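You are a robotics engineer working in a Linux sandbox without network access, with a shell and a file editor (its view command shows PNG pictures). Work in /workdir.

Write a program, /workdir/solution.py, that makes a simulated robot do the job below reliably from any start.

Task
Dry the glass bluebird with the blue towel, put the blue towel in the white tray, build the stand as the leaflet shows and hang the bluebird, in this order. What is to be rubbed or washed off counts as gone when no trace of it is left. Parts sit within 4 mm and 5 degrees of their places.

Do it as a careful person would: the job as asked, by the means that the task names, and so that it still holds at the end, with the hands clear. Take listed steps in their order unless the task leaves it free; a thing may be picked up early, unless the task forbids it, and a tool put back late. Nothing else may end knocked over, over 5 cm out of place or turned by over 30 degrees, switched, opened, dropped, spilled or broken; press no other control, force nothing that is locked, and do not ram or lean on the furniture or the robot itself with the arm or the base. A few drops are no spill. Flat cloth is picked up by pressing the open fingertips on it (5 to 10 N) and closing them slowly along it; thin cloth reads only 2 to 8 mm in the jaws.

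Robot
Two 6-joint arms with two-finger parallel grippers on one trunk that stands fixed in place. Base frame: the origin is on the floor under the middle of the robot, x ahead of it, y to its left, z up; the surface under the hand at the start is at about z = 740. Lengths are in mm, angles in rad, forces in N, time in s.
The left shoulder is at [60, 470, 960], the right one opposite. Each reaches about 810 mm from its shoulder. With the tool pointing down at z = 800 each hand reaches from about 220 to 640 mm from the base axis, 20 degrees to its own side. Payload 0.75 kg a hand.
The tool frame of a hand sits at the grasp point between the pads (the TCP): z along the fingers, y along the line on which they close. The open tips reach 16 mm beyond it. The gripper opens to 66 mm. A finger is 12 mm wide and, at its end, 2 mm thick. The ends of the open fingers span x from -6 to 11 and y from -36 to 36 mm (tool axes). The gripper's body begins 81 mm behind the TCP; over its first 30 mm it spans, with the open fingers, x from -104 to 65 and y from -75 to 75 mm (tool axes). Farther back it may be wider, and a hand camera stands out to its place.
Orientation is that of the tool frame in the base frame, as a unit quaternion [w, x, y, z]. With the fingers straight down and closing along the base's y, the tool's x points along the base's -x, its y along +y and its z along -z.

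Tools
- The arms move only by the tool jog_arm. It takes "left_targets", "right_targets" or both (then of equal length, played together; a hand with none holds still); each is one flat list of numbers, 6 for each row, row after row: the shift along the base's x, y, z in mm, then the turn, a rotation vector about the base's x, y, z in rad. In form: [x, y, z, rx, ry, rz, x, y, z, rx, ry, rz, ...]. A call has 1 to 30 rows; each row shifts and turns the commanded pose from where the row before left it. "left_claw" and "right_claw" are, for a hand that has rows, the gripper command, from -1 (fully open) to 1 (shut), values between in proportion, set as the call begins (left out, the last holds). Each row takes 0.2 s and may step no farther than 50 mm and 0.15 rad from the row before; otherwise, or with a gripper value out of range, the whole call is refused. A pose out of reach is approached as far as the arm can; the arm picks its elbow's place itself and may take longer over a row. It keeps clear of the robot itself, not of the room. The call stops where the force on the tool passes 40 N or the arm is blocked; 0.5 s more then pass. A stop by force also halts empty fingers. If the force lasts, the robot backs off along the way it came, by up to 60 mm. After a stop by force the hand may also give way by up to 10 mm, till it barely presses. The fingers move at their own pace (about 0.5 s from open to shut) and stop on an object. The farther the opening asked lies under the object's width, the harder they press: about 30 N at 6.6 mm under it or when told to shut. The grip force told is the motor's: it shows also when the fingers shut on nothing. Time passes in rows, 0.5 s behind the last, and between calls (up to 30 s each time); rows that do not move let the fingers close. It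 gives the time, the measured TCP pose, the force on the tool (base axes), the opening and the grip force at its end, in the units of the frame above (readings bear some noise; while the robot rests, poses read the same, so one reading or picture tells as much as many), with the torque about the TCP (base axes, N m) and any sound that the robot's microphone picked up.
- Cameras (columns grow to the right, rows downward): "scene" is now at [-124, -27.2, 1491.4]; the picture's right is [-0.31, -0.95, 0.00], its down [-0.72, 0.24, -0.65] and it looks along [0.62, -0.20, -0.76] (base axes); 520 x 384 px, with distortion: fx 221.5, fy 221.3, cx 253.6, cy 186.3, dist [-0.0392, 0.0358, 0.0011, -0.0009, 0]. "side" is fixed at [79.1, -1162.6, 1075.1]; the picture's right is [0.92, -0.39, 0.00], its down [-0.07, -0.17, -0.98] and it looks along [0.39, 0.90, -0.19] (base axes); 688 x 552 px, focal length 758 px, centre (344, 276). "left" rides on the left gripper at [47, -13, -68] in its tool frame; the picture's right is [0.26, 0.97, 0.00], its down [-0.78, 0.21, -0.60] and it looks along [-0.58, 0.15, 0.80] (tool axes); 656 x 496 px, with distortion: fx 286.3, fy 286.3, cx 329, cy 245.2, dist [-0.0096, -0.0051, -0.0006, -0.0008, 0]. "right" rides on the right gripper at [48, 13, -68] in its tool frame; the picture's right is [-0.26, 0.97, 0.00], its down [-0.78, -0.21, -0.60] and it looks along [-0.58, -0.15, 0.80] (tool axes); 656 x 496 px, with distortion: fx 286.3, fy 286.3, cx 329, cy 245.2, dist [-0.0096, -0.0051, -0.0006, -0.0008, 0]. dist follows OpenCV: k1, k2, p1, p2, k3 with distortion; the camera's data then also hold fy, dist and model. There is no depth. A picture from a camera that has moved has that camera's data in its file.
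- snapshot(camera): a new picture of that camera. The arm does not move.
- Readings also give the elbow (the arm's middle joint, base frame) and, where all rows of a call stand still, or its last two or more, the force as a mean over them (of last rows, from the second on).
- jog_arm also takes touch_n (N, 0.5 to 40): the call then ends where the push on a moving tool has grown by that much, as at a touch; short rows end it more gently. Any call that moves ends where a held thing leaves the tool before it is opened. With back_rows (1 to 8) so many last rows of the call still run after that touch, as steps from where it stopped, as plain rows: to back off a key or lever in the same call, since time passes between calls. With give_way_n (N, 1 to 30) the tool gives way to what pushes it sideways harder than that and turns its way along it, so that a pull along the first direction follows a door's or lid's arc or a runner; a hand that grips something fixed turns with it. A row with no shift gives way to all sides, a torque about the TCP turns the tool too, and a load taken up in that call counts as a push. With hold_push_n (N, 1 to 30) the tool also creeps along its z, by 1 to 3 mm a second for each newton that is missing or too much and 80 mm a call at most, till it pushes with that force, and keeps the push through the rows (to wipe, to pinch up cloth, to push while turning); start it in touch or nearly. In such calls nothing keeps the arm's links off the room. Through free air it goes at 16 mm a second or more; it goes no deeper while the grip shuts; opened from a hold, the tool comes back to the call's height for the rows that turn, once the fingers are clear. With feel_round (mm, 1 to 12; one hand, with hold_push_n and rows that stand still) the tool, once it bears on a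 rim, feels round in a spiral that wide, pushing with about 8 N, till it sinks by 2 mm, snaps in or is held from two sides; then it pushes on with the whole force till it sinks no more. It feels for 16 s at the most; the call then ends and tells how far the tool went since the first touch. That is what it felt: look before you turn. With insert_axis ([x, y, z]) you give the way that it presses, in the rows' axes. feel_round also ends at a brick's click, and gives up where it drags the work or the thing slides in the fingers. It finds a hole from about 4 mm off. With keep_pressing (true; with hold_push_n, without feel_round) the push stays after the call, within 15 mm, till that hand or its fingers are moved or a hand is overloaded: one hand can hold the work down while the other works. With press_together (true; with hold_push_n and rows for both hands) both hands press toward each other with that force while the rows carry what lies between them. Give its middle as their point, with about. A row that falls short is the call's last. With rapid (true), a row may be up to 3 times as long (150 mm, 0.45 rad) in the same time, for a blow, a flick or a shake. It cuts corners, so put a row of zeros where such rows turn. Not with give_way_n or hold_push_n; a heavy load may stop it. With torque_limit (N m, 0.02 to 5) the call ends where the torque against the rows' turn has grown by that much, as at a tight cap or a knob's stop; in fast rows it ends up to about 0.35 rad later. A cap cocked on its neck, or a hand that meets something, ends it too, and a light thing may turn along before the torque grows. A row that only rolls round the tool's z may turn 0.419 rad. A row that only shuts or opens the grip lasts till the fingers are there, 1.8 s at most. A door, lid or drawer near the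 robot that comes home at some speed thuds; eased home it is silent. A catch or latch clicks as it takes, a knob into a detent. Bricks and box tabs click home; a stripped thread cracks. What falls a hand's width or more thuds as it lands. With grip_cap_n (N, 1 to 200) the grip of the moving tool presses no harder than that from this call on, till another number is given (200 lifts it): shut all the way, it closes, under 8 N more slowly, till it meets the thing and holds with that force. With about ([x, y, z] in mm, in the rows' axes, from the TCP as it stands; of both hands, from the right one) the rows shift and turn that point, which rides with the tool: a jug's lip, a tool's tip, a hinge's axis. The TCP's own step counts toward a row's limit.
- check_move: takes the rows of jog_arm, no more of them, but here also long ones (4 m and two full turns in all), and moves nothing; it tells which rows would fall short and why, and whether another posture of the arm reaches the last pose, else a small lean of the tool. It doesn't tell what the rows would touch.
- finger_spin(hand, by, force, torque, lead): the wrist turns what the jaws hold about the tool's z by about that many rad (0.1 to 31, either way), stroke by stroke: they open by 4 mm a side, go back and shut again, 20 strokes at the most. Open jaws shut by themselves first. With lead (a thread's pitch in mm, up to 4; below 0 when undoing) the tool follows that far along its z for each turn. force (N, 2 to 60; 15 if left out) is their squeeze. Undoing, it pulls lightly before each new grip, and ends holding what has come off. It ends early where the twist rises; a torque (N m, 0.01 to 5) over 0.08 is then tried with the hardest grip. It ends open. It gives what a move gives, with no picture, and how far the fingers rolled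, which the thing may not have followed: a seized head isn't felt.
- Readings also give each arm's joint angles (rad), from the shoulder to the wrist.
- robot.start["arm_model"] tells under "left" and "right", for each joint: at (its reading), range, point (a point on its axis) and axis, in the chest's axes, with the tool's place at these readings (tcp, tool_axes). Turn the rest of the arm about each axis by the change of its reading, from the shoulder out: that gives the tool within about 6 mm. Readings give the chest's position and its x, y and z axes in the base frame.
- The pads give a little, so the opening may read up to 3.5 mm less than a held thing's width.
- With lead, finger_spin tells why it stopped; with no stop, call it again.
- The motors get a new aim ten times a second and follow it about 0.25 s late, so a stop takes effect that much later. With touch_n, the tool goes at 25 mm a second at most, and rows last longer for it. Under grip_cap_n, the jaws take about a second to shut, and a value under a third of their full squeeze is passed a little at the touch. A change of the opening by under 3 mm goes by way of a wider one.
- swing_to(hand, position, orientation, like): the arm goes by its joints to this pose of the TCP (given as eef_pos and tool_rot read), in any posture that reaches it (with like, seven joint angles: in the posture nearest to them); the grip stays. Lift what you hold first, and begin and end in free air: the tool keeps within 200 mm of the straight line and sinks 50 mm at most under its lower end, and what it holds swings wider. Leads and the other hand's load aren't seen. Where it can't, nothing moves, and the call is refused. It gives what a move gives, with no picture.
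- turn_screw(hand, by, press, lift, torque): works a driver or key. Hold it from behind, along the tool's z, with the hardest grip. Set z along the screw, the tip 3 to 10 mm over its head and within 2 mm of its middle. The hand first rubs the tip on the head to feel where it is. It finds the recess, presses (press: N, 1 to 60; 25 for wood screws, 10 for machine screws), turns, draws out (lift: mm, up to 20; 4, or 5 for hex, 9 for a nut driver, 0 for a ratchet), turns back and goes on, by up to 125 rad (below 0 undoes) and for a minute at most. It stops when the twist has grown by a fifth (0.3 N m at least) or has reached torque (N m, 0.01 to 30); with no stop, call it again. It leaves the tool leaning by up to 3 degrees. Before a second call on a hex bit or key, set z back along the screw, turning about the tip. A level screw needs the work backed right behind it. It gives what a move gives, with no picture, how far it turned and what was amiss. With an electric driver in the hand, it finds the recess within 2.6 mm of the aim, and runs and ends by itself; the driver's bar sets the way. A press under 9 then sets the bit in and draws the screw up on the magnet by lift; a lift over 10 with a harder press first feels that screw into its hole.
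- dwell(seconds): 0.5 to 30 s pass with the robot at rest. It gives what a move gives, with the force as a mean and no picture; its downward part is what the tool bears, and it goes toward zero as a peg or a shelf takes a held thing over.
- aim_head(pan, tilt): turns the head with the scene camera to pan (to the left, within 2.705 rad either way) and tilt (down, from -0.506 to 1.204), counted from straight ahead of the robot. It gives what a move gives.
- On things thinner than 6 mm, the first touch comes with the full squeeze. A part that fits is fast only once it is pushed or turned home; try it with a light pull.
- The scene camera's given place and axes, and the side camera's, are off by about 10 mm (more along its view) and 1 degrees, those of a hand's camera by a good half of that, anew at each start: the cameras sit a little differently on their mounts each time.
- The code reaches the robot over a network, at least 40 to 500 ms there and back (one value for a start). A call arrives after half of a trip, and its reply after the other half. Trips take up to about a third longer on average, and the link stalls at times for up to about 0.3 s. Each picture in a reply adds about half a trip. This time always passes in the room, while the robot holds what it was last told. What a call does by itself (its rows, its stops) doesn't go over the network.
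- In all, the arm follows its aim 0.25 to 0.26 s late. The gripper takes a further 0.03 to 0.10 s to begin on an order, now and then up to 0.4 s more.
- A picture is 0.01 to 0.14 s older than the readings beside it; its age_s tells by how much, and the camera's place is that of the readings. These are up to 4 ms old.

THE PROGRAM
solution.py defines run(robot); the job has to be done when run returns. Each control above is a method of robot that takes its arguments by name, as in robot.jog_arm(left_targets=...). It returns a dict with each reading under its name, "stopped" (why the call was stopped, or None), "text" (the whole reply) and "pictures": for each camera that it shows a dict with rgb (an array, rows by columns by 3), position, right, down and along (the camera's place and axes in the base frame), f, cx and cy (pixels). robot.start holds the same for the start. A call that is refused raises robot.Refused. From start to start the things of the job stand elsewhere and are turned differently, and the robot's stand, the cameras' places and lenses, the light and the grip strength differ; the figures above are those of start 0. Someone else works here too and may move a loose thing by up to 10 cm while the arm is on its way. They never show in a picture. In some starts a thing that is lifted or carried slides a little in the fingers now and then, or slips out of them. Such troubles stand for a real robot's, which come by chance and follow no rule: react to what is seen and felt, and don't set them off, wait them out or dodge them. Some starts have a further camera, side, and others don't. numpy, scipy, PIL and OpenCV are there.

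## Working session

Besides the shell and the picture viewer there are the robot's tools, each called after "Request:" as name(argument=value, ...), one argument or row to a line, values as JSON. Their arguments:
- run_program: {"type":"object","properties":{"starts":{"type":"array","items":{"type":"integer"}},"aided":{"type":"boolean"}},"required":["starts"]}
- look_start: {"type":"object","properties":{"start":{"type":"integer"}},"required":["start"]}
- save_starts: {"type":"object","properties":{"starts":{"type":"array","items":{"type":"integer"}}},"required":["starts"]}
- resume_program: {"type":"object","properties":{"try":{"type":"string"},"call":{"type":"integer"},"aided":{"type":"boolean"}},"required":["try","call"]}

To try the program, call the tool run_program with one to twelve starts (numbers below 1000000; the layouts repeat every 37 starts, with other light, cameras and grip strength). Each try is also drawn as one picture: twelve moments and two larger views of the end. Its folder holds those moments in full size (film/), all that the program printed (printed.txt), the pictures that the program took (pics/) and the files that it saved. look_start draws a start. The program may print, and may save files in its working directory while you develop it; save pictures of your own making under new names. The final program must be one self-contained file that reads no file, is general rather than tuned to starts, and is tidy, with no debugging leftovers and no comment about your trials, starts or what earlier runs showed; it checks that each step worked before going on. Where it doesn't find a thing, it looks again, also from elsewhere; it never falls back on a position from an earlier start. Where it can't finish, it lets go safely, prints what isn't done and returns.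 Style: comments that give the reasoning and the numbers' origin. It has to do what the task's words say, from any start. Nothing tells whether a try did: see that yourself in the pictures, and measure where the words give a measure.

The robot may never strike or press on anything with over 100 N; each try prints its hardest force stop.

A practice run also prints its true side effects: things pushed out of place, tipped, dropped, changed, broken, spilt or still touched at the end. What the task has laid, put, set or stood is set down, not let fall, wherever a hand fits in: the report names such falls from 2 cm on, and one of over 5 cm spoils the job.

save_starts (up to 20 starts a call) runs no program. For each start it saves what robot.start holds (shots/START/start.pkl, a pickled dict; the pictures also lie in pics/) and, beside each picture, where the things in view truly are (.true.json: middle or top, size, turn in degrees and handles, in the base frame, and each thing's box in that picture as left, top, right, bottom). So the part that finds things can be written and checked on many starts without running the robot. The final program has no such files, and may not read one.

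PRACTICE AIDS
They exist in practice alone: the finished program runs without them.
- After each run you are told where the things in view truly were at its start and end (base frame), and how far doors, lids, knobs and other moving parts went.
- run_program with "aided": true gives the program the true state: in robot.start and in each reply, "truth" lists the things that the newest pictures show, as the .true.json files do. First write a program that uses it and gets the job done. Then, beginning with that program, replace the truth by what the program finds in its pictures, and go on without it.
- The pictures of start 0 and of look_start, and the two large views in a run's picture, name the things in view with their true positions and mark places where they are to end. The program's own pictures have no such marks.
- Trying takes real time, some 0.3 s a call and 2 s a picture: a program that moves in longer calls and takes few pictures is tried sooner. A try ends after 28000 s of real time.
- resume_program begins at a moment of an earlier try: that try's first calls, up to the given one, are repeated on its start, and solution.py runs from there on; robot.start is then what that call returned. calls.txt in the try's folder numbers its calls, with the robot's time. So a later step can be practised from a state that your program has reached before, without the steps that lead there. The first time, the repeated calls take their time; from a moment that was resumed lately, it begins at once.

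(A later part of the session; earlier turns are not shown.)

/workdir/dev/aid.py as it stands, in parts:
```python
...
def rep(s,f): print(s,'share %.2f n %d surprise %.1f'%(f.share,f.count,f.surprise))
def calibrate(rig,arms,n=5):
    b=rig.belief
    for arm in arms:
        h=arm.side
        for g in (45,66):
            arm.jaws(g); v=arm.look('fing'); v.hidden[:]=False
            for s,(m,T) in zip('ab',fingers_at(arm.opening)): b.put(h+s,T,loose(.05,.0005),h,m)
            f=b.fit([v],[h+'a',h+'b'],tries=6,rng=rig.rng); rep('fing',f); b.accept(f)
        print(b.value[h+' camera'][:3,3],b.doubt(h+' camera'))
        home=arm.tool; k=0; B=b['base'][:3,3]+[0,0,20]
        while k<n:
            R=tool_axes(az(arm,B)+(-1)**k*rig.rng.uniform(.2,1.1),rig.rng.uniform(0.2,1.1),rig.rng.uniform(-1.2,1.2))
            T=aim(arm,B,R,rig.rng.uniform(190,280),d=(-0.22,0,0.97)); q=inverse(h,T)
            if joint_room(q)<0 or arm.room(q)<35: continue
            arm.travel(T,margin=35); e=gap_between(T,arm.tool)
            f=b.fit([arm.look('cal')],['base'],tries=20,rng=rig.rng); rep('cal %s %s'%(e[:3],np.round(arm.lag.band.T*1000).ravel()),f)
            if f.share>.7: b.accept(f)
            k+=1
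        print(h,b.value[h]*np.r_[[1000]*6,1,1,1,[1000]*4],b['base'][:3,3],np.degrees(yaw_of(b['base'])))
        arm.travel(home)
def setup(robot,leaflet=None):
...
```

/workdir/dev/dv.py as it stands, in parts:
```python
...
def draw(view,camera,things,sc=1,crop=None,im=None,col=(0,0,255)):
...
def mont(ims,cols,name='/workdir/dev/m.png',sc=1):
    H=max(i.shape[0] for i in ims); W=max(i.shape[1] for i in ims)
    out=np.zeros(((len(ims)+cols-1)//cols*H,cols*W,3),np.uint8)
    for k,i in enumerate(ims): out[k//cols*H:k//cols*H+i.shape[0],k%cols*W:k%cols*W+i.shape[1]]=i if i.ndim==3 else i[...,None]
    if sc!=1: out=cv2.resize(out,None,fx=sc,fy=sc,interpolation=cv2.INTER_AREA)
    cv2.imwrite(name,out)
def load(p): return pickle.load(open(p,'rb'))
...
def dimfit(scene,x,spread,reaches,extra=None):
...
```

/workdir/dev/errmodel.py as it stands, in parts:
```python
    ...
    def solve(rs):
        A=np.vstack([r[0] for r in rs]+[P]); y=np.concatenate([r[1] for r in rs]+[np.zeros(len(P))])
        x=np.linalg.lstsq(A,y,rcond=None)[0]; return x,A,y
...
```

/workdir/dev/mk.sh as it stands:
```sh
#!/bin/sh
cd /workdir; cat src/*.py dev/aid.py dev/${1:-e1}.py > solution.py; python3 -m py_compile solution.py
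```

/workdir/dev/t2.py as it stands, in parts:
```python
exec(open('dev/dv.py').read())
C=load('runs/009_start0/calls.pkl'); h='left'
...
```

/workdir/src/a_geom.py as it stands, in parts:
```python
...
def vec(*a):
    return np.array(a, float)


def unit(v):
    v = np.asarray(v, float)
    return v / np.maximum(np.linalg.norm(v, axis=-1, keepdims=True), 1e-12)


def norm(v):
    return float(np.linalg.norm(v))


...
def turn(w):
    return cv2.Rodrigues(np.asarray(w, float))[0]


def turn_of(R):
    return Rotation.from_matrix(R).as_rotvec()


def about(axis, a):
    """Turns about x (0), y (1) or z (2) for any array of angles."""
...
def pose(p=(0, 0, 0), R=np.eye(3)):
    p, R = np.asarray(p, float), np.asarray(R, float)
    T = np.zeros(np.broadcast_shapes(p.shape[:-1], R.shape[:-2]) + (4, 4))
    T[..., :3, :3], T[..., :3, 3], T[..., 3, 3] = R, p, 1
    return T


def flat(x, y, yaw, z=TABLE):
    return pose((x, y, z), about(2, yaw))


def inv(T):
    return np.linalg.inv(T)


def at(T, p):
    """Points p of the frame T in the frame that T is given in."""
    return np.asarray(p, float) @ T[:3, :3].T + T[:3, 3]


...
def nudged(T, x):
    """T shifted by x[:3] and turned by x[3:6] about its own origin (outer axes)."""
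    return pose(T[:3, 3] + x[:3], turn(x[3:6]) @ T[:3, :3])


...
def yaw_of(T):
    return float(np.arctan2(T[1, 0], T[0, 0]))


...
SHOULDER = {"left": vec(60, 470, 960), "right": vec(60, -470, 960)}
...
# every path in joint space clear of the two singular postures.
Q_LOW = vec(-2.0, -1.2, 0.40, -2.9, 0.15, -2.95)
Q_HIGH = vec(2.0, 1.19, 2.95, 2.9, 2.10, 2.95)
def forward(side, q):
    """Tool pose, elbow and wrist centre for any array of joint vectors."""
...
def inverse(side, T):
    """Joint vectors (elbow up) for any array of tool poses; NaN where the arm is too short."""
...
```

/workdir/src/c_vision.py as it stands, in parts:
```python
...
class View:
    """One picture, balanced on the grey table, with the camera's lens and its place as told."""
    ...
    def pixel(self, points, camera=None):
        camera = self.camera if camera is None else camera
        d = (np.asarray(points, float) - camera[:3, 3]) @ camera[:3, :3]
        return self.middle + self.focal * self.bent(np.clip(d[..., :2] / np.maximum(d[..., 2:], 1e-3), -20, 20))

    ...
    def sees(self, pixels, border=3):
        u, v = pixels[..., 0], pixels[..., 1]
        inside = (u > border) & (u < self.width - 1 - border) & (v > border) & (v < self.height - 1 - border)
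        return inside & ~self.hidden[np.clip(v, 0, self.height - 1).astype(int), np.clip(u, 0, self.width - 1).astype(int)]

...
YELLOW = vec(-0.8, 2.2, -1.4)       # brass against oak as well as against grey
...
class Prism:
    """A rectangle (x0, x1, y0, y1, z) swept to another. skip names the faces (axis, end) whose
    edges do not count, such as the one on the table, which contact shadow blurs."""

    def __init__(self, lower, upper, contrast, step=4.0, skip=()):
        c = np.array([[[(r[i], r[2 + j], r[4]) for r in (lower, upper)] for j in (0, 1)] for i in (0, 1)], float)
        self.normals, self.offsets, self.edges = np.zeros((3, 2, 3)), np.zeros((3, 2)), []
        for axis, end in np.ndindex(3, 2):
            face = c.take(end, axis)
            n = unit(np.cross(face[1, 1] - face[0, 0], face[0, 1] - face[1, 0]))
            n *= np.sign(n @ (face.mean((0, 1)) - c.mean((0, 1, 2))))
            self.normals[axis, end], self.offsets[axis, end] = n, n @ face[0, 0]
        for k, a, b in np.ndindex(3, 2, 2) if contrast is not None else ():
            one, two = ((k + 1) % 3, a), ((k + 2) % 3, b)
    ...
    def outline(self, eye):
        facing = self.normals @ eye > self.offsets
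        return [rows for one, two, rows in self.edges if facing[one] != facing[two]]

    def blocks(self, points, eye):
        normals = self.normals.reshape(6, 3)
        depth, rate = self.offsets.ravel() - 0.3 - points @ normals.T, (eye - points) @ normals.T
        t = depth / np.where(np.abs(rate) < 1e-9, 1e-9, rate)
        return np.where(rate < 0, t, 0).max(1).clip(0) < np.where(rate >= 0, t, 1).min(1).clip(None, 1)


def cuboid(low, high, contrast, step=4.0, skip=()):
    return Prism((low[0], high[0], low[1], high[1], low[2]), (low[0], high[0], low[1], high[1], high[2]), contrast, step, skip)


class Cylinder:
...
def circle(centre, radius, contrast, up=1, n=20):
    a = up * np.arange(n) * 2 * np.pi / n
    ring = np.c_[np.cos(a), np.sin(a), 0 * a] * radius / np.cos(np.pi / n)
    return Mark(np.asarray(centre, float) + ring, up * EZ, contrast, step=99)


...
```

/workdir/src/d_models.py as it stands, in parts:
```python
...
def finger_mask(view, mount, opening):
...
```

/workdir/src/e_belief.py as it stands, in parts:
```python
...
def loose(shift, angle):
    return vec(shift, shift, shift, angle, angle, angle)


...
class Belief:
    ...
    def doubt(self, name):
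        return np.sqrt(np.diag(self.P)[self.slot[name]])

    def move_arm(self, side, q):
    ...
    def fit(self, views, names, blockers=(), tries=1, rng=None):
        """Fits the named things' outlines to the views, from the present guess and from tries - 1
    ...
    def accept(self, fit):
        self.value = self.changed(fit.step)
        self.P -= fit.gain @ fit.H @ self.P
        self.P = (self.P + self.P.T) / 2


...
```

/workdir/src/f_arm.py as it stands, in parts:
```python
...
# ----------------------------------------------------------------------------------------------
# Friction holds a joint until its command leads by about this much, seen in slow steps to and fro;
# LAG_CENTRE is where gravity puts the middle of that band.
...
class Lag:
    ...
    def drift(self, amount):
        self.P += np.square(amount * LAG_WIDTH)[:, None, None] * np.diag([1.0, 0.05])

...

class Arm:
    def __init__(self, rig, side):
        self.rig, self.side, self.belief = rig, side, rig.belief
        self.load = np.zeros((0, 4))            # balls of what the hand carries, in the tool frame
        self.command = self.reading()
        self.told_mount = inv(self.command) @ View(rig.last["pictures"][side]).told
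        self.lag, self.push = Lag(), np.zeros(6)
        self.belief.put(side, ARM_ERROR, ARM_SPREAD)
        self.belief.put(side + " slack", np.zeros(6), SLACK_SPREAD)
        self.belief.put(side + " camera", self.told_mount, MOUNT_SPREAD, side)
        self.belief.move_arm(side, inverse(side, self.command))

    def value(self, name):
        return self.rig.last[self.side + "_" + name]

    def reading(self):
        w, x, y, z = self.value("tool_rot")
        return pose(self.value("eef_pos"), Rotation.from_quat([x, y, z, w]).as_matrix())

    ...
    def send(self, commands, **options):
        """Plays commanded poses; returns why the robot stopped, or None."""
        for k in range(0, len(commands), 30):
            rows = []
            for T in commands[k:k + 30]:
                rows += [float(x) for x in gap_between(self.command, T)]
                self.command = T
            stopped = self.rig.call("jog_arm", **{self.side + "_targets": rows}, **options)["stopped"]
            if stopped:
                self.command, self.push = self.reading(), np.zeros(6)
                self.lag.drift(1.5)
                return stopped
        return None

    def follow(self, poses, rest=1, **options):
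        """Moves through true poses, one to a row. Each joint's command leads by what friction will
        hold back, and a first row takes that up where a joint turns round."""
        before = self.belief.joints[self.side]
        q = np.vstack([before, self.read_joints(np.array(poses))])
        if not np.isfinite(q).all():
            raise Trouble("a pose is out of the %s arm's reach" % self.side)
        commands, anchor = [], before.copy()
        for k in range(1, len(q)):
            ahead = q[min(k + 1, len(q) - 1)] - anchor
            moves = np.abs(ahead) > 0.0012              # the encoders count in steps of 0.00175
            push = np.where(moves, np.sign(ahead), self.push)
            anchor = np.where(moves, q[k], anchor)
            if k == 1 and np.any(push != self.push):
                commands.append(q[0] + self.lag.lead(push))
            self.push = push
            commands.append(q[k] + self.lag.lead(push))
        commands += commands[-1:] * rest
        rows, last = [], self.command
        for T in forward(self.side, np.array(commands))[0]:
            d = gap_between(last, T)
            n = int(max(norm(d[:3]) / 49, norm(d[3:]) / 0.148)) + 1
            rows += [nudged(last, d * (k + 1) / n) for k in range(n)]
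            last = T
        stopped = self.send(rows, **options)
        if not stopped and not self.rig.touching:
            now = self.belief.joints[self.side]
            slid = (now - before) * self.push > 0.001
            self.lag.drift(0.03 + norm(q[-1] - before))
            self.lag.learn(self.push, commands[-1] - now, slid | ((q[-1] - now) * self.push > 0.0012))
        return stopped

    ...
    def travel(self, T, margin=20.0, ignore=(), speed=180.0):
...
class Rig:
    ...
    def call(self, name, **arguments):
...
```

```bash
cd /workdir && python3 - <<'E'
s=open('src/f_arm.py').read()
a=s.index("# Friction holds a joint"); b=s.index("class Arm:")
s=s[:a]+'''# A joint stays put until its command leads by the edge of a friction band: LAG_WIDTH to either
# side of a middle that gravity shifts by LAG_SAG for each 300 mm of the joint's lever. Both were
# measured in slow steps to and fro; they differ by a third from one start to another.
LAG_WIDTH = vec(0.002, 0.011, 0.006, 0.002, 0.003, 0.002)
LAG_SAG = vec(0, 0.011, 0.005, 0.012, 0.004, 0)
LAG_LOCAL = vec(0.0015, 0.004, 0.003, 0.003, 0.003, 0.002)      # what that leaves open at one posture
SEEN_STEP = vec(0.0011, 0.0011, 0.0013, 0.003, 0.002, 0.004)    # a smaller change is lost in the encoders' steps


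def arm_jacobian(side, q):
    T = forward(side, q + 1e-4 * np.vstack([np.zeros(6), np.eye(6)]))[0]
    return np.c_[T[1:, :3, 3] - T[0, :3, 3], turn_of(T[1:, :3, :3] @ T[0, :3, :3].T)].T / 1e-4


class Lag:
    """A Kalman filter on how far the commands lead the joints. Its state: the error of the tracked
    command (the robot never tells it), then for each joint the sag, the width and both edges' rest."""

    def __init__(self, side):
        self.side = side
        self.x = np.r_[np.zeros(6), LAG_SAG, LAG_WIDTH, np.zeros(12)]
        self.P = np.diag(np.r_[np.zeros(6), 0.3 * LAG_SAG, 0.3 * LAG_WIDTH, LAG_LOCAL, LAG_LOCAL] ** 2)

    def lose_command(self):
        self.P[:6], self.P[:, :6] = 0, 0
        self.P[:6, :6] = np.diag(loose(4.0, 0.012) ** 2)

    def rows(self, q, push):
        J = arm_jacobian(self.side, q)
        frame = np.eye(6)
        frame[3:, 3:] = forward(self.side, q)[0][:3, :3]
        return np.hstack([-np.linalg.solve(J, frame)] + [np.diag(d) for d in (J[2] / 300, push, (1 + push) / 2, (1 - push) / 2)])

    def lead(self, q, push):
        return self.rows(q, push) @ self.x

    def learn(self, q, push, lead, which, way):
        """Takes in the leads of the joints that slid; returns the tracked command's correction."""
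        keep = np.exp(-0.02 - way / 0.4)
        self.x[18:] *= keep
        self.P[18:] *= keep
        self.P[:, 18:] *= keep
        self.P[18:, 18:] += np.diag(np.tile(LAG_LOCAL, 2) ** 2) * (1 - keep ** 2)
        H = self.rows(q, push)[which]
        noise = (0.5 * SEEN_STEP + min(way, 0.3) * 0.008)[which]        # a fast joint coasts into its band
        gain = self.P @ H.T @ np.linalg.inv(H @ self.P @ H.T + np.diag(noise ** 2))
        self.x += gain @ np.clip(lead[which] - H @ self.x, -0.04, 0.04)
        self.P -= gain @ H @ self.P
        error, self.x[:6] = self.x[:6].copy(), 0
        return error


'''+s[b:]
s=s.replace('''        self.command = self.reading()
        self.told_mount = inv(self.command) @ View(rig.last["pictures"][side]).told
        self.lag, self.push = Lag(), np.zeros(6)
''','''        self.told_mount = inv(self.reading()) @ View(rig.last["pictures"][side]).told
        self.lag = Lag(side)
''').replace('''        self.belief.move_arm(side, inverse(side, self.command))
''','''        self.belief.move_arm(side, inverse(side, self.reading()))
        self.guess_command()

    def guess_command(self):
        q, self.push = self.belief.joints[self.side], np.zeros(6)
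        self.command = forward(self.side, q + self.lag.lead(q, self.push))[0]
        self.lag.lose_command()
''')
s=s.replace('''            stopped = self.rig.call("jog_arm", **{self.side + "_targets": rows}, **options)["stopped"]
            if stopped:
                self.command, self.push = self.reading(), np.zeros(6)
                self.lag.drift(1.5)
                return stopped''','''            reply = self.rig.call("jog_arm", **{self.side + "_targets": rows}, **options)
            stopped = reply["stopped"] or ("out of reach" if "out of reach" in reply["text"] else None)
            if stopped or "hold_push_n" in options:
                self.guess_command()
            if stopped:
                return stopped''')
a=s.index("        commands, anchor = [], before.copy()"); b=s.index("        commands += commands[-1:] * rest")
s=s[:a]+'''        commands, anchor, moved = [], before.copy(), np.zeros(6)
        for k in range(1, len(q)):
            ahead = q[min(k + 1, len(q) - 1)] - anchor
            moves = np.abs(ahead) > SEEN_STEP
            push = np.where(moves, np.sign(ahead), self.push if k > 1 else 0)
            anchor = np.where(moves, q[k], anchor)
            if k == 1 and np.any(push * (push - self.push)):
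                commands.append(q[0] + self.lag.lead(q[0], push))
            moved = np.where(push == self.push, moved, 0) + q[k] - q[k - 1]
            self.push = push
            commands.append(q[k] + self.lag.lead(q[k], push))
'''+s[b:]
a=s.index("            slid = (now - before)"); b=s.index("        return stopped\n\n    def line")
s=s[:a]+'''            short = (q[-1] - now) * self.push
            told = (moved * self.push - short > 0.5 * SEEN_STEP) | (short > SEEN_STEP)
            error = self.lag.learn(now, self.push, commands[-1] - now, told & (self.push != 0), norm(q[-1] - before))
            self.command = pose(self.command[:3, 3] + error[:3], self.command[:3, :3] @ turn(error[3:]))
'''+s[b:]
open('src/f_arm.py','w').write(s)
s=open('src/a_geom.py').read()
s=s.replace("Q_LOW = vec(-2.0, -1.2, 0.40,","Q_LOW = vec(-2.0, -1.2, 0.55,")
open('src/a_geom.py','w').write(s)
s=open('dev/aid.py').read()
s=s.replace("rep('cal %s %s'%(e[:3],np.round(arm.lag.band.T*1000).ravel()),f)","print('cal %.1f/%.2f'%(norm(e[:3]),f.share),end=' ')")
s=s.replace("f=b.fit([v],[h+'a',h+'b'],tries=6,rng=rig.rng); rep('fing',f); b.accept(f)","f=b.fit([v],[h+'a',h+'b'],tries=6,rng=rig.rng); b.accept(f)")
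s=s.replace("        print(b.value[h+' camera'][:3,3],b.doubt(h+' camera'))\n","")
s=s.replace("        print(h,b.value[h]*np.r_[[1000]*6,1,1,1,[1000]*4],b['base'][:3,3],np.degrees(yaw_of(b['base'])))\n","        print(h)\n")
s=s.replace("            arm.travel(T,margin=35); e=","            try: arm.travel(T,margin=35)\n            except Trouble as e: print(e); continue\n            e=")
open('dev/aid.py','w').write(s)
E
cat > dev/t.py <<'E'
exec(open('dev/dv.py').read())
import sys
L=load('runs/%s/log.pkl'%sys.argv[1])
ims=[cv2.putText(l['rgb'][...,::-1].copy(),'%d %s'%(k,l['name']),(5,20),0,.7,(0,0,255),2) for k,l in enumerate(L) if l['name'] in sys.argv[4:]]
mont([np.clip(i*1.2,0,255).astype(np.uint8) for i in ims],int(sys.argv[2]),sc=float(sys.argv[3]))
E
cp dev/t.py dev/show.py; python3 dev/show.py 009_start12 3 0.8 bird birdclose
```

```text
(no output)
```

View /workdir/dev/m.png

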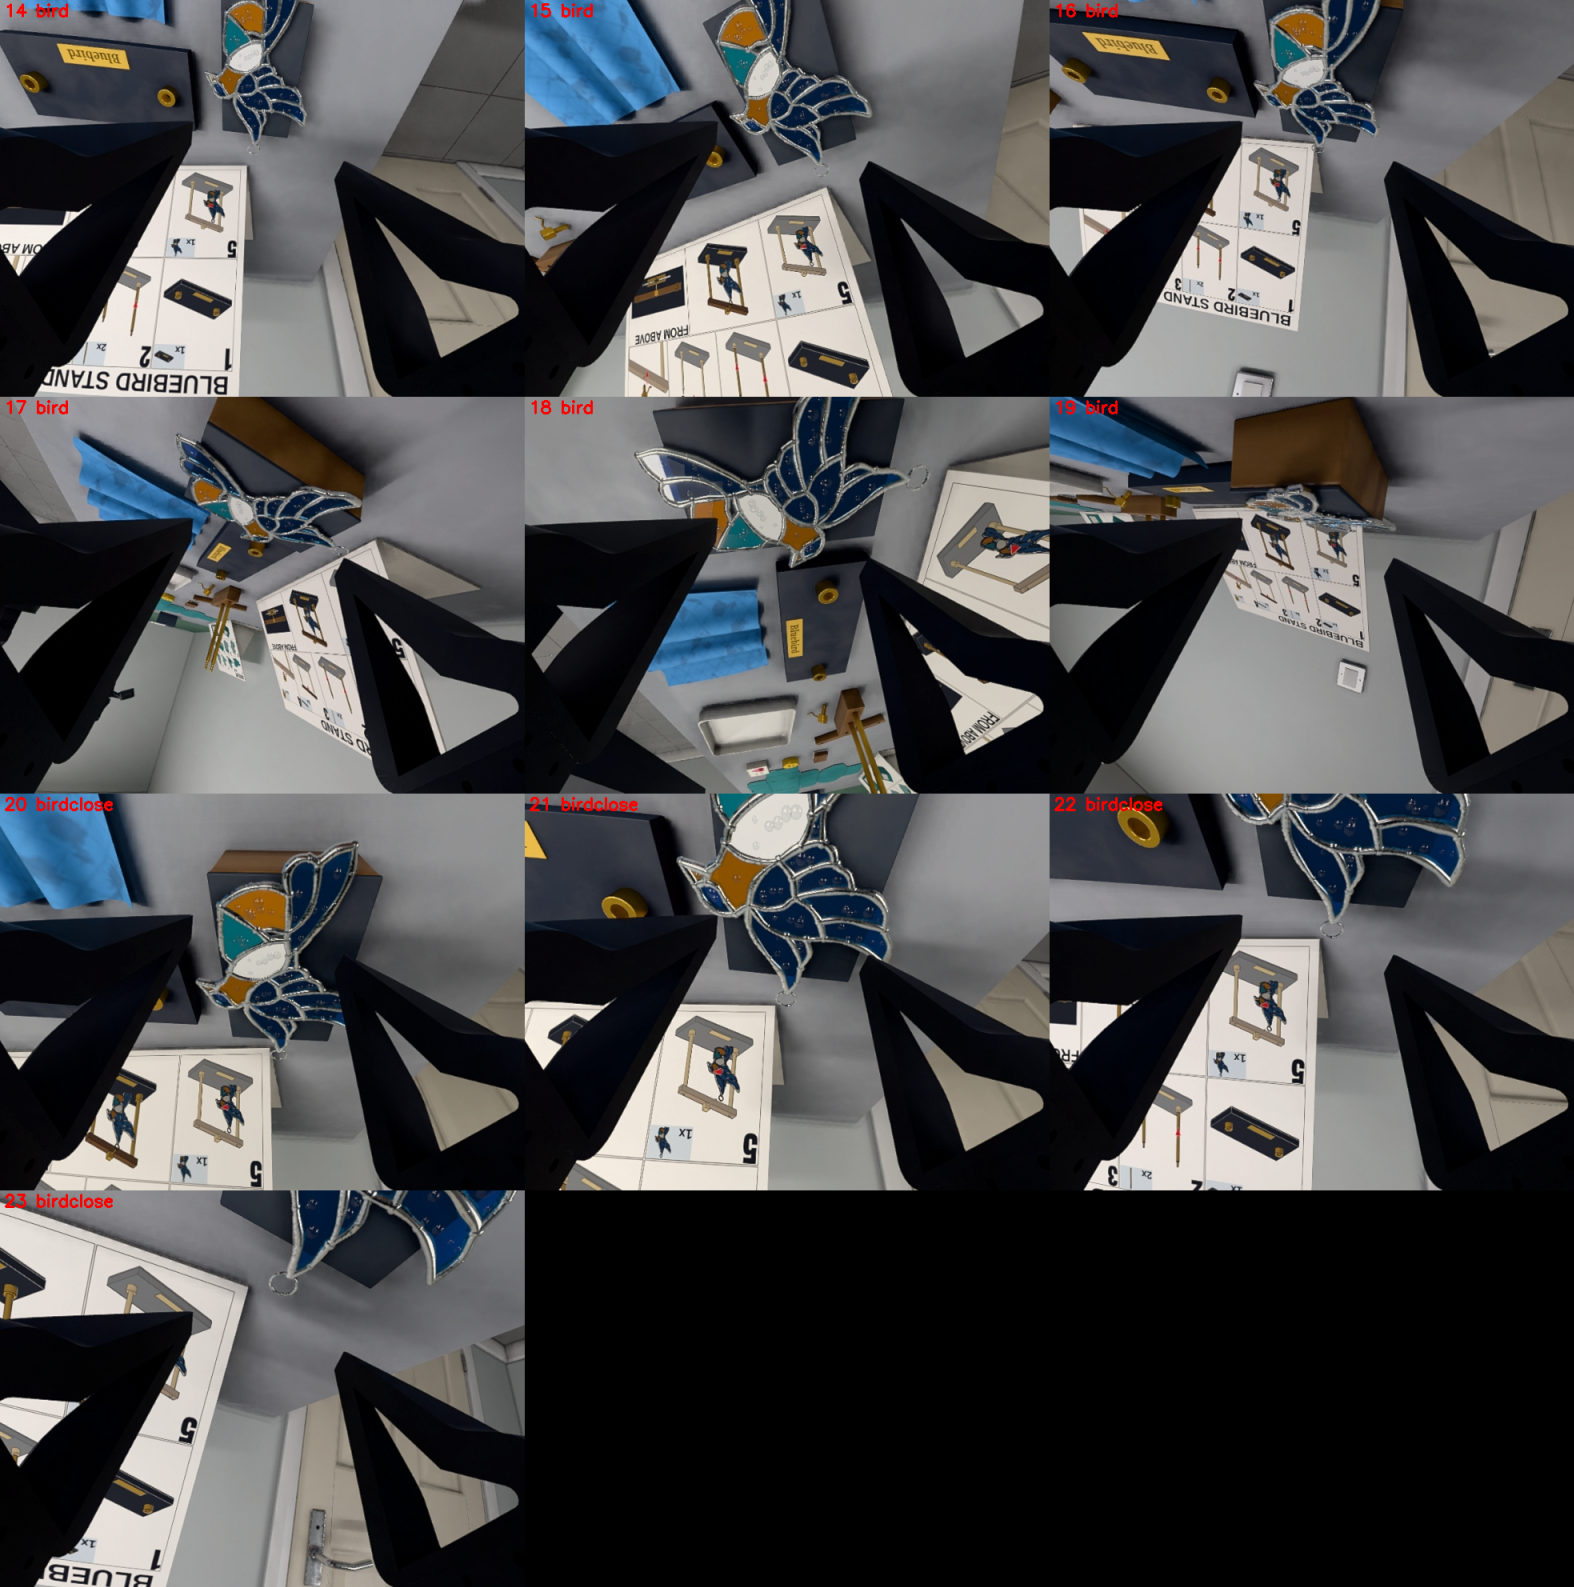

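```bash
cd /workdir && cat >> dev/dv.py <<'E'
def relog(l,final=None):
    "View and Belief of a log entry; with final, the later (better) arm errors are used"
    v=View.__new__(View); v.__dict__.update(l['view']); v.rgb=l['rgb'].astype(np.float32)/110
    b=Belief(); b.value=dict(l['value']); b.parent=dict(l['parent']); b.joints=dict(l['joints']); b.slot=dict(l['slot']); b.P=l['P'].astype(float)
    if final is not None:
        for k in ('left','right','left camera','right camera'): b.value[k]=final['value'][k]
        for k in ('left slack','right slack'): b.value[k]=np.zeros(6)
    if l['side'] in SHOULDER:
        v.camera=b[v.name]; v.hidden=finger_mask(v,b.value[v.name],l['opening'])
    else: v.hidden=np.zeros(v.rgb.shape[:2],bool)
    return v,b
def ortho(v,T,xr,yr,res,z=0):
    "picture of the plane z of frame T; x to the right, y up"
    X,Y=np.meshgrid(np.arange(xr[0],xr[1],res),np.arange(yr[1],yr[0],-res))
    px=v.pixel(at(T,np.stack([X,Y,z+0*X],-1))).astype(np.float32)
    im=cv2.remap(v.rgb,px[...,0],px[...,1],cv2.INTER_CUBIC); im[~v.sees(px)]=0
    return np.clip(im[...,::-1]*135,0,255).astype(np.uint8)
def grid(im,xr,yr,res,step=10):
    im=np.ascontiguousarray(im)
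    for x in np.arange(np.ceil(xr[0]/step)*step,xr[1],step):
        for y in np.arange(np.ceil(yr[0]/step)*step,yr[1],step):
            u,w=int(round((x-xr[0])/res)),int(round((yr[1]-y)/res)); cv2.circle(im,(u,w),2 if x%50==0 and y%50==0 else 1,(0,0,255),-1)
            if x%50==0 and y%50==0: cv2.putText(im,'%d,%d'%(x,y),(u+3,w-3),0,.35,(0,0,255),1)
    return im
E
cat > dev/t.py <<'E'
exec(open('dev/dv.py').read())
L=load('runs/009_start12/log.pkl'); T=flat(441,170,-np.pi/2,785)
ims=[]
for k in (20,21,18):
    v,b=relog(L[k],L[-1]); ims.append(grid(ortho(v,T,(-62,62),(-90,100),.2,4),(-62,62),(-90,100),.2))
mont(ims,3)
E
python3 dev/t.py
```

```text
(no output)
```

View /workdir/dev/m.png

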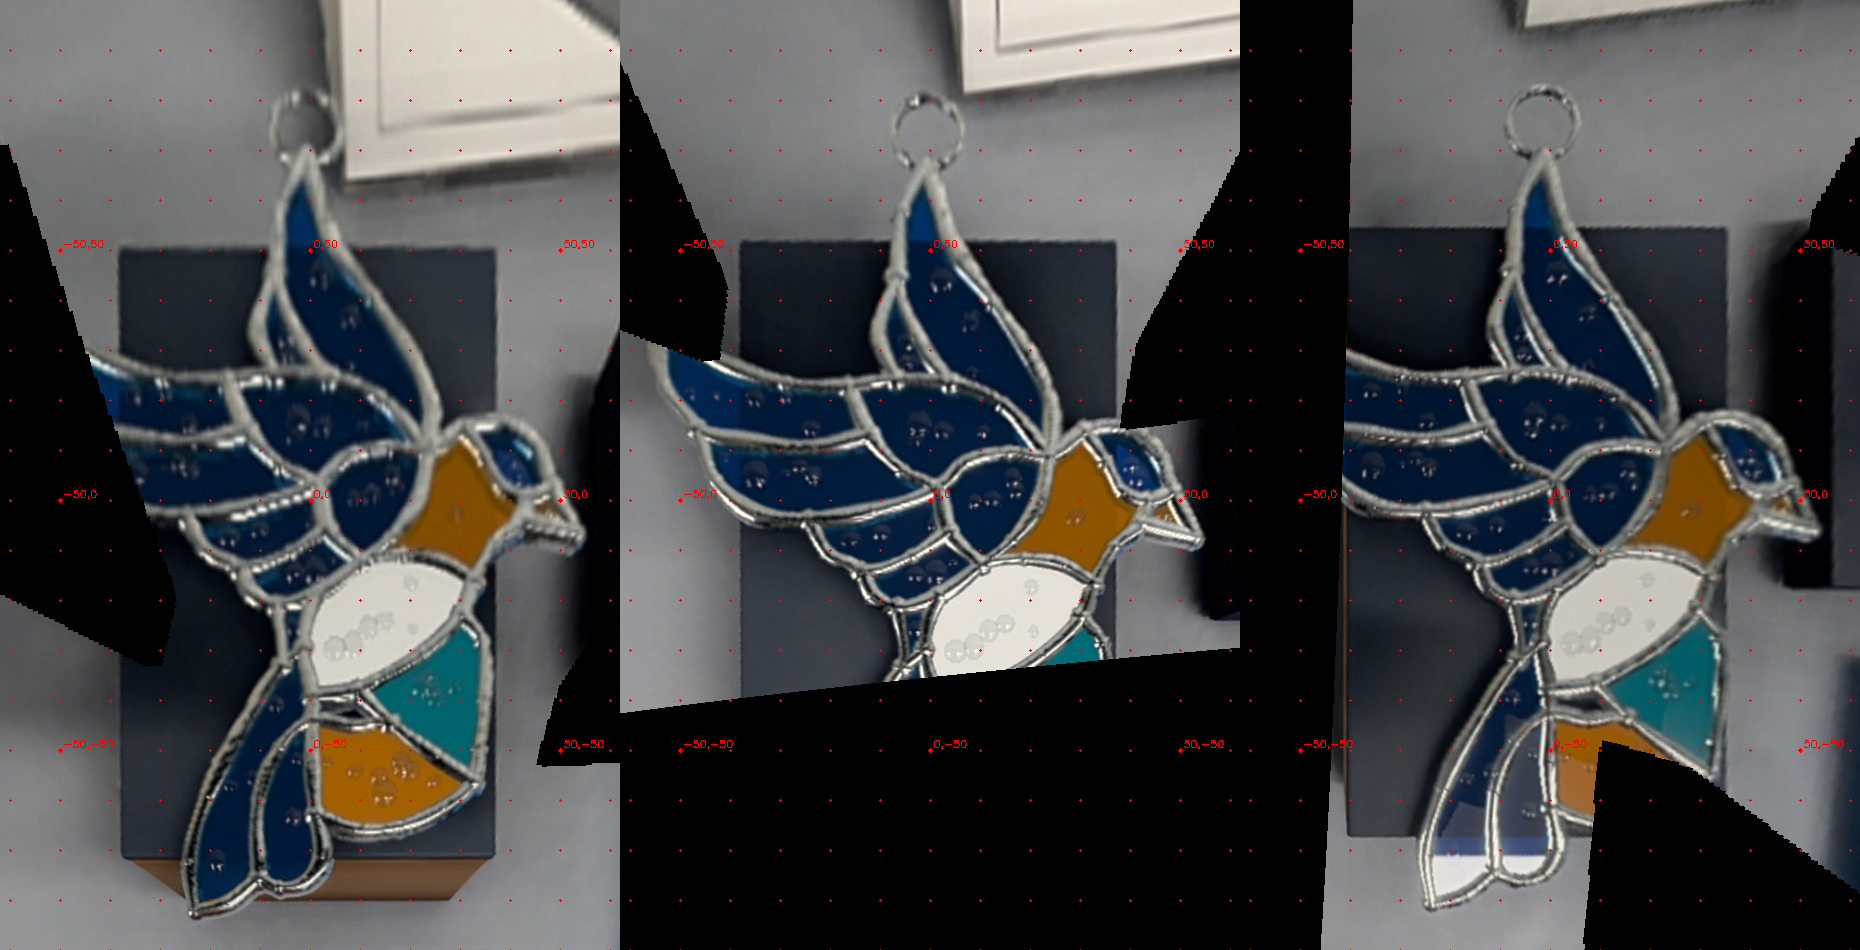

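```bash
cd /workdir && cat > dev/t.py <<'E'
exec(open('dev/dv.py').read())
ims=[]
for run,p in (('009_start12',(483,-273,750)),('009_start5',(590,-390,750)),('009_start4',(484,-132,750))):
  L=load('runs/%s/log.pkl'%run)
  for k,l in enumerate(L):
    if l['name']=='hook':
        v,b=relog(l,L[-1]); u=v.pixel(vec(*p)).astype(int)
        im=cv2.getRectSubPix(l['rgb'][...,::-1].copy(),(150,150),(float(u[0]),float(u[1])))
        im=cv2.resize(np.clip(im*1.3,0,255).astype(np.uint8),None,fx=2,fy=2,interpolation=cv2.INTER_CUBIC)[::-1,::-1].copy()
        ims.append(cv2.putText(im,'%s %d'%(run[4:],k),(3,12),0,.4,(0,0,255)))
mont(ims,6)
E
python3 dev/t.py
```

```text
(no output)
```

View /workdir/dev/m.png

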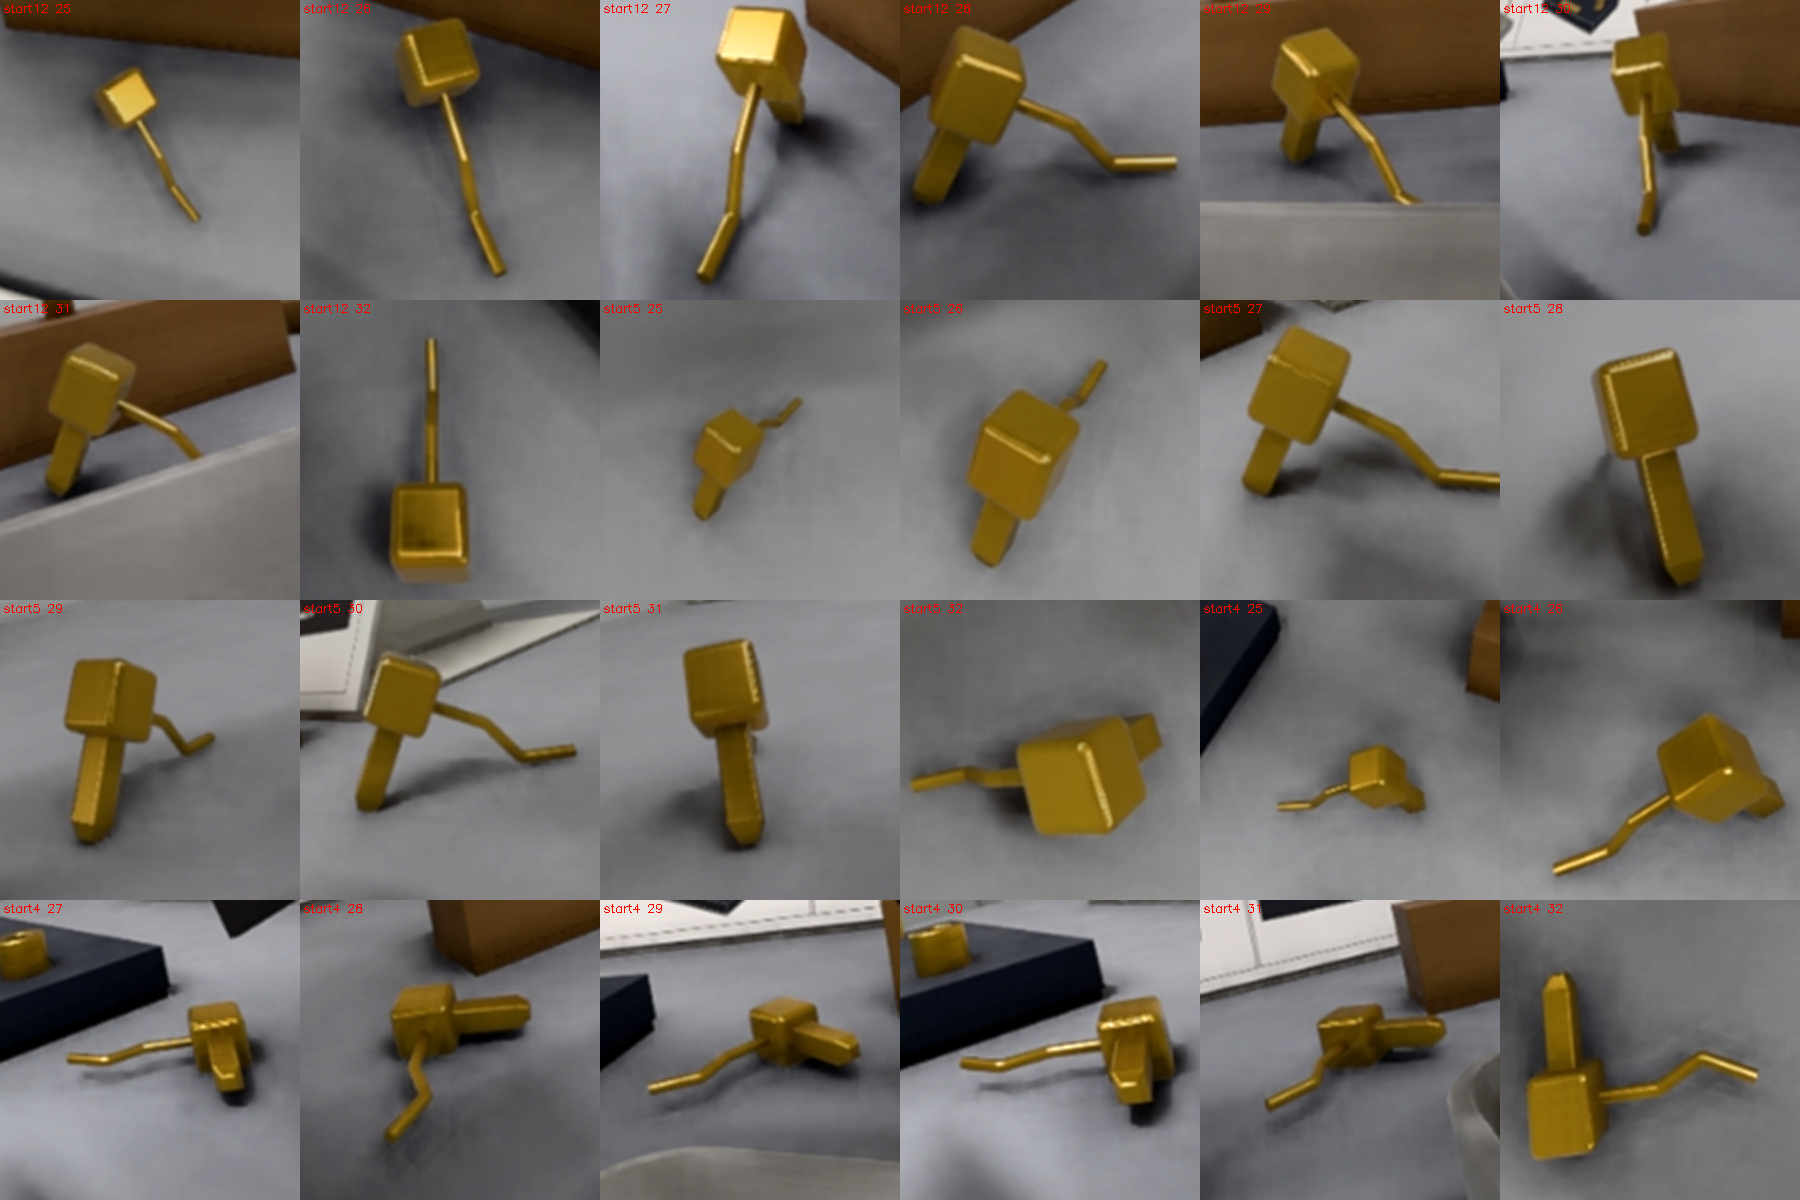

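```bash
cd /workdir && python3 - <<'E'
s=open('src/c_vision.py').read()
s=s.replace('''edges do not count, such as the one on the table, which contact shadow blurs."""

    def __init__(self, lower, upper, contrast, step=4.0, skip=()):
''','''edges do not count, such as the one on the table, which contact shadow blurs. With rounding the
    shape is that much larger all round."""

    def __init__(self, lower, upper, contrast, step=4.0, skip=(), rounding=0.0):
        self.rounding = rounding
''')
s=s.replace('''        return [rows for one, two, rows in self.edges if facing[one] != facing[two]]
''','''        parts = [rows.copy() for one, two, rows in self.edges if facing[one] != facing[two]]
        for rows in parts if self.rounding else ():
            way = unit(np.cross(rows[0, 3:6], eye - rows[0, :3]))
            rows[:, :3] += self.rounding * way * np.sign(way @ rows[0, 6:9])
        return parts
''')
s=s.replace("self.offsets.ravel() - 0.3 - points","self.offsets.ravel() + 0.55 * self.rounding - 0.3 - points")
s=s.replace('''def cuboid(low, high, contrast, step=4.0, skip=()):
    return Prism((low[0], high[0], low[1], high[1], low[2]), (low[0], high[0], low[1], high[1], high[2]), contrast, step, skip)''','''def cuboid(low, high, contrast, step=4.0, skip=(), rounding=0.0):
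    (x0, y0, z0), (x1, y1, z1) = np.add(low, rounding), np.subtract(high, rounding)
    return Prism((x0, x1, y0, y1, z0), (x0, x1, y0, y1, z1), contrast, step, skip, rounding)''')
open('src/c_vision.py','w').write(s)
E
cat > dev/t.py <<'E'
exec(open('dev/dv.py').read())
def hook(d):
    a,ay,h,rr,p,l,c,e,r,z1,y2,y3,z3,y4,z4=d
    W=[(0,-ay,z1),(0,-y2,z1),(0,-y3,z3),(0,-y4,z4)]
    return [cuboid((-a,-ay,0),(a,ay,h),YELLOW,1.5,rounding=rr),Prism((-p,p,-p,p,-l+c),(-p,p,-p,p,0),YELLOW,1.5,[(2,0),(2,1)]),Prism((-e,e,-e,e,-l),(-p,p,-p,p,-l+c),YELLOW,1.5,[(2,1)])]+[Cylinder(W[k],W[k+1],r,YELLOW,1.5) for k in range(3)]
d0=[7,7,16,1.3,3.2,18,3,1.8,1.25,4,20,30,-2,42,3]
sets=[]
for run,p,yaw,ks in (('009_start12',(483,-273,746),-45,(25,26,27,28,32)),('009_start5',(590,-390,746),43,range(25,33))):
    L=load('runs/%s/log.pkl'%run)
    R=about(2,np.radians(yaw))@about(0,np.radians(-32))@about(2,np.pi)
    T=pose(vec(*p)+[0,0,9]-R@vec(0,-17,-1),R)
    sets.append((T,[relog(L[k],L[-1])[0] for k in ks]))
def show(S):
    ims=[]
    for v,c,th in S:
        u=v.pixel(at(th[0][1],(0,-15,0)),c); ims.append(draw(v,c,th,2,(max(u[0]-75,0),max(u[1]-75,0),u[0]+75,u[1]+75)))
    mont(ims,5)
nv=sum(len(s[1]) for s in sets)
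def scene(x):
    m=hook(x[:15]); out=[]; k=27
    for i,(T,vs) in enumerate(sets):
        for v in vs:
            out.append((v,nudged(v.camera,x[k:k+6]),[(m,nudged(T,x[15+6*i:21+6*i]))])); k+=6
    return out
x=np.r_[d0,np.zeros(12+6*nv)]
show(scene(x))
E
python3 dev/t.py
```

```text
(no output)
```

View /workdir/dev/m.png

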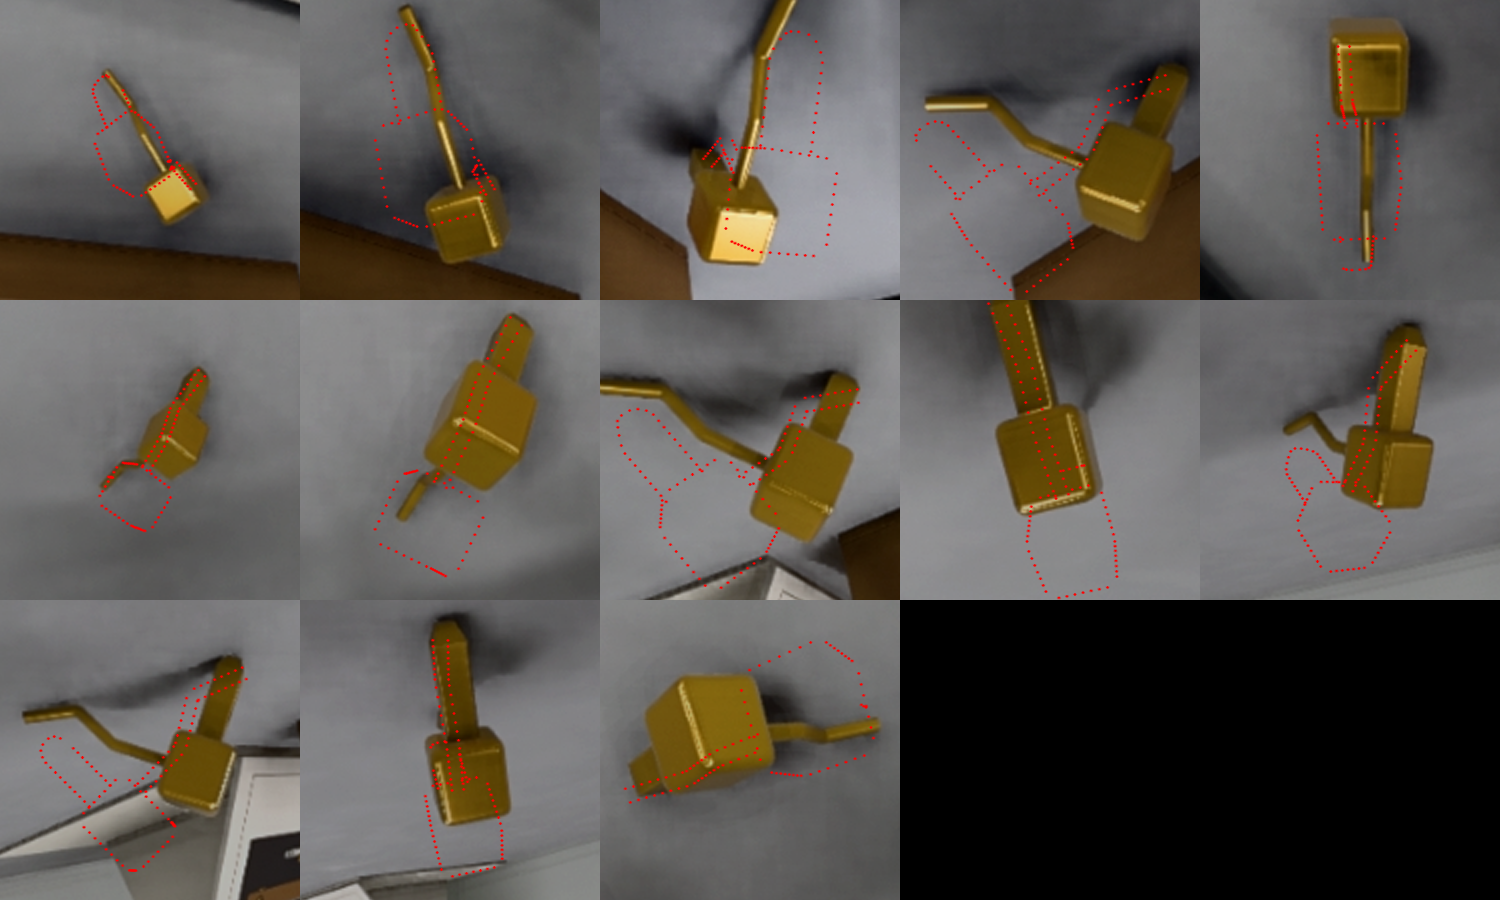

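```bash
cd /workdir && sed -i 's/@about(0,np.radians(-32))@about(2,np.pi)/@about(0,np.radians(32))/; s/+\[0,0,9\]-R@vec(0,-17,-1)/+[0,0,0]-R@vec(0,-18,-1)+[0,0,4]/' dev/t.py && cat >> dev/t.py <<'E'
dimfit.n=0
sp=np.r_[[1e-4]*15,np.tile([5,5,5,.1,.1,.1],2),np.tile([.7,.7,.7,.003,.003,.003],nv)]
x,s=dimfit(scene,x,sp,[16,12,8,6])
dimfit.n=15
sp[:15]=1.5
x,s=dimfit(scene,x,sp,[6,5,4,3,2,2,2])
print(x[:15],s[:15])
for i,(T,vs) in enumerate(sets):
    U=nudged(T,x[15+6*i:21+6*i]); print(U[:3,3],np.degrees(np.arccos(U[2,2])),at(U,(0,-18,-1)),at(U,(0,-x[7],-x[5])),at(U,(0,-x[11],x[12])))
show(scene(x))
E
python3 dev/t.py
```

```text
dimfit share 0.5536858974358975 rms 0.510897957519852 n 1248
dimfit share 0.8858333333333334 rms 0.33345071508712437 n 1200
[ 6.73  6.64 14.46  1.72  2.79 19.3   2.76  1.56  1.1   6.22 19.94 30.32  1.44 40.65  6.04] [0.08 0.08 0.18 0.28 0.04 0.19 0.33 0.15 0.02 0.14 0.31 0.25 0.19 1.37 0.65]
[ 494.92 -262.99  757.83] 31.433013577266326 [ 484.46 -273.53  747.59] [ 501.16 -256.89  740.55] [ 476.15 -281.87  743.25]
[ 583.89 -381.23  757.63] 30.963067989609836 [ 594.1  -392.12  747.52] [ 578.21 -374.79  740.28] [ 602.15 -400.77  743.28]
```

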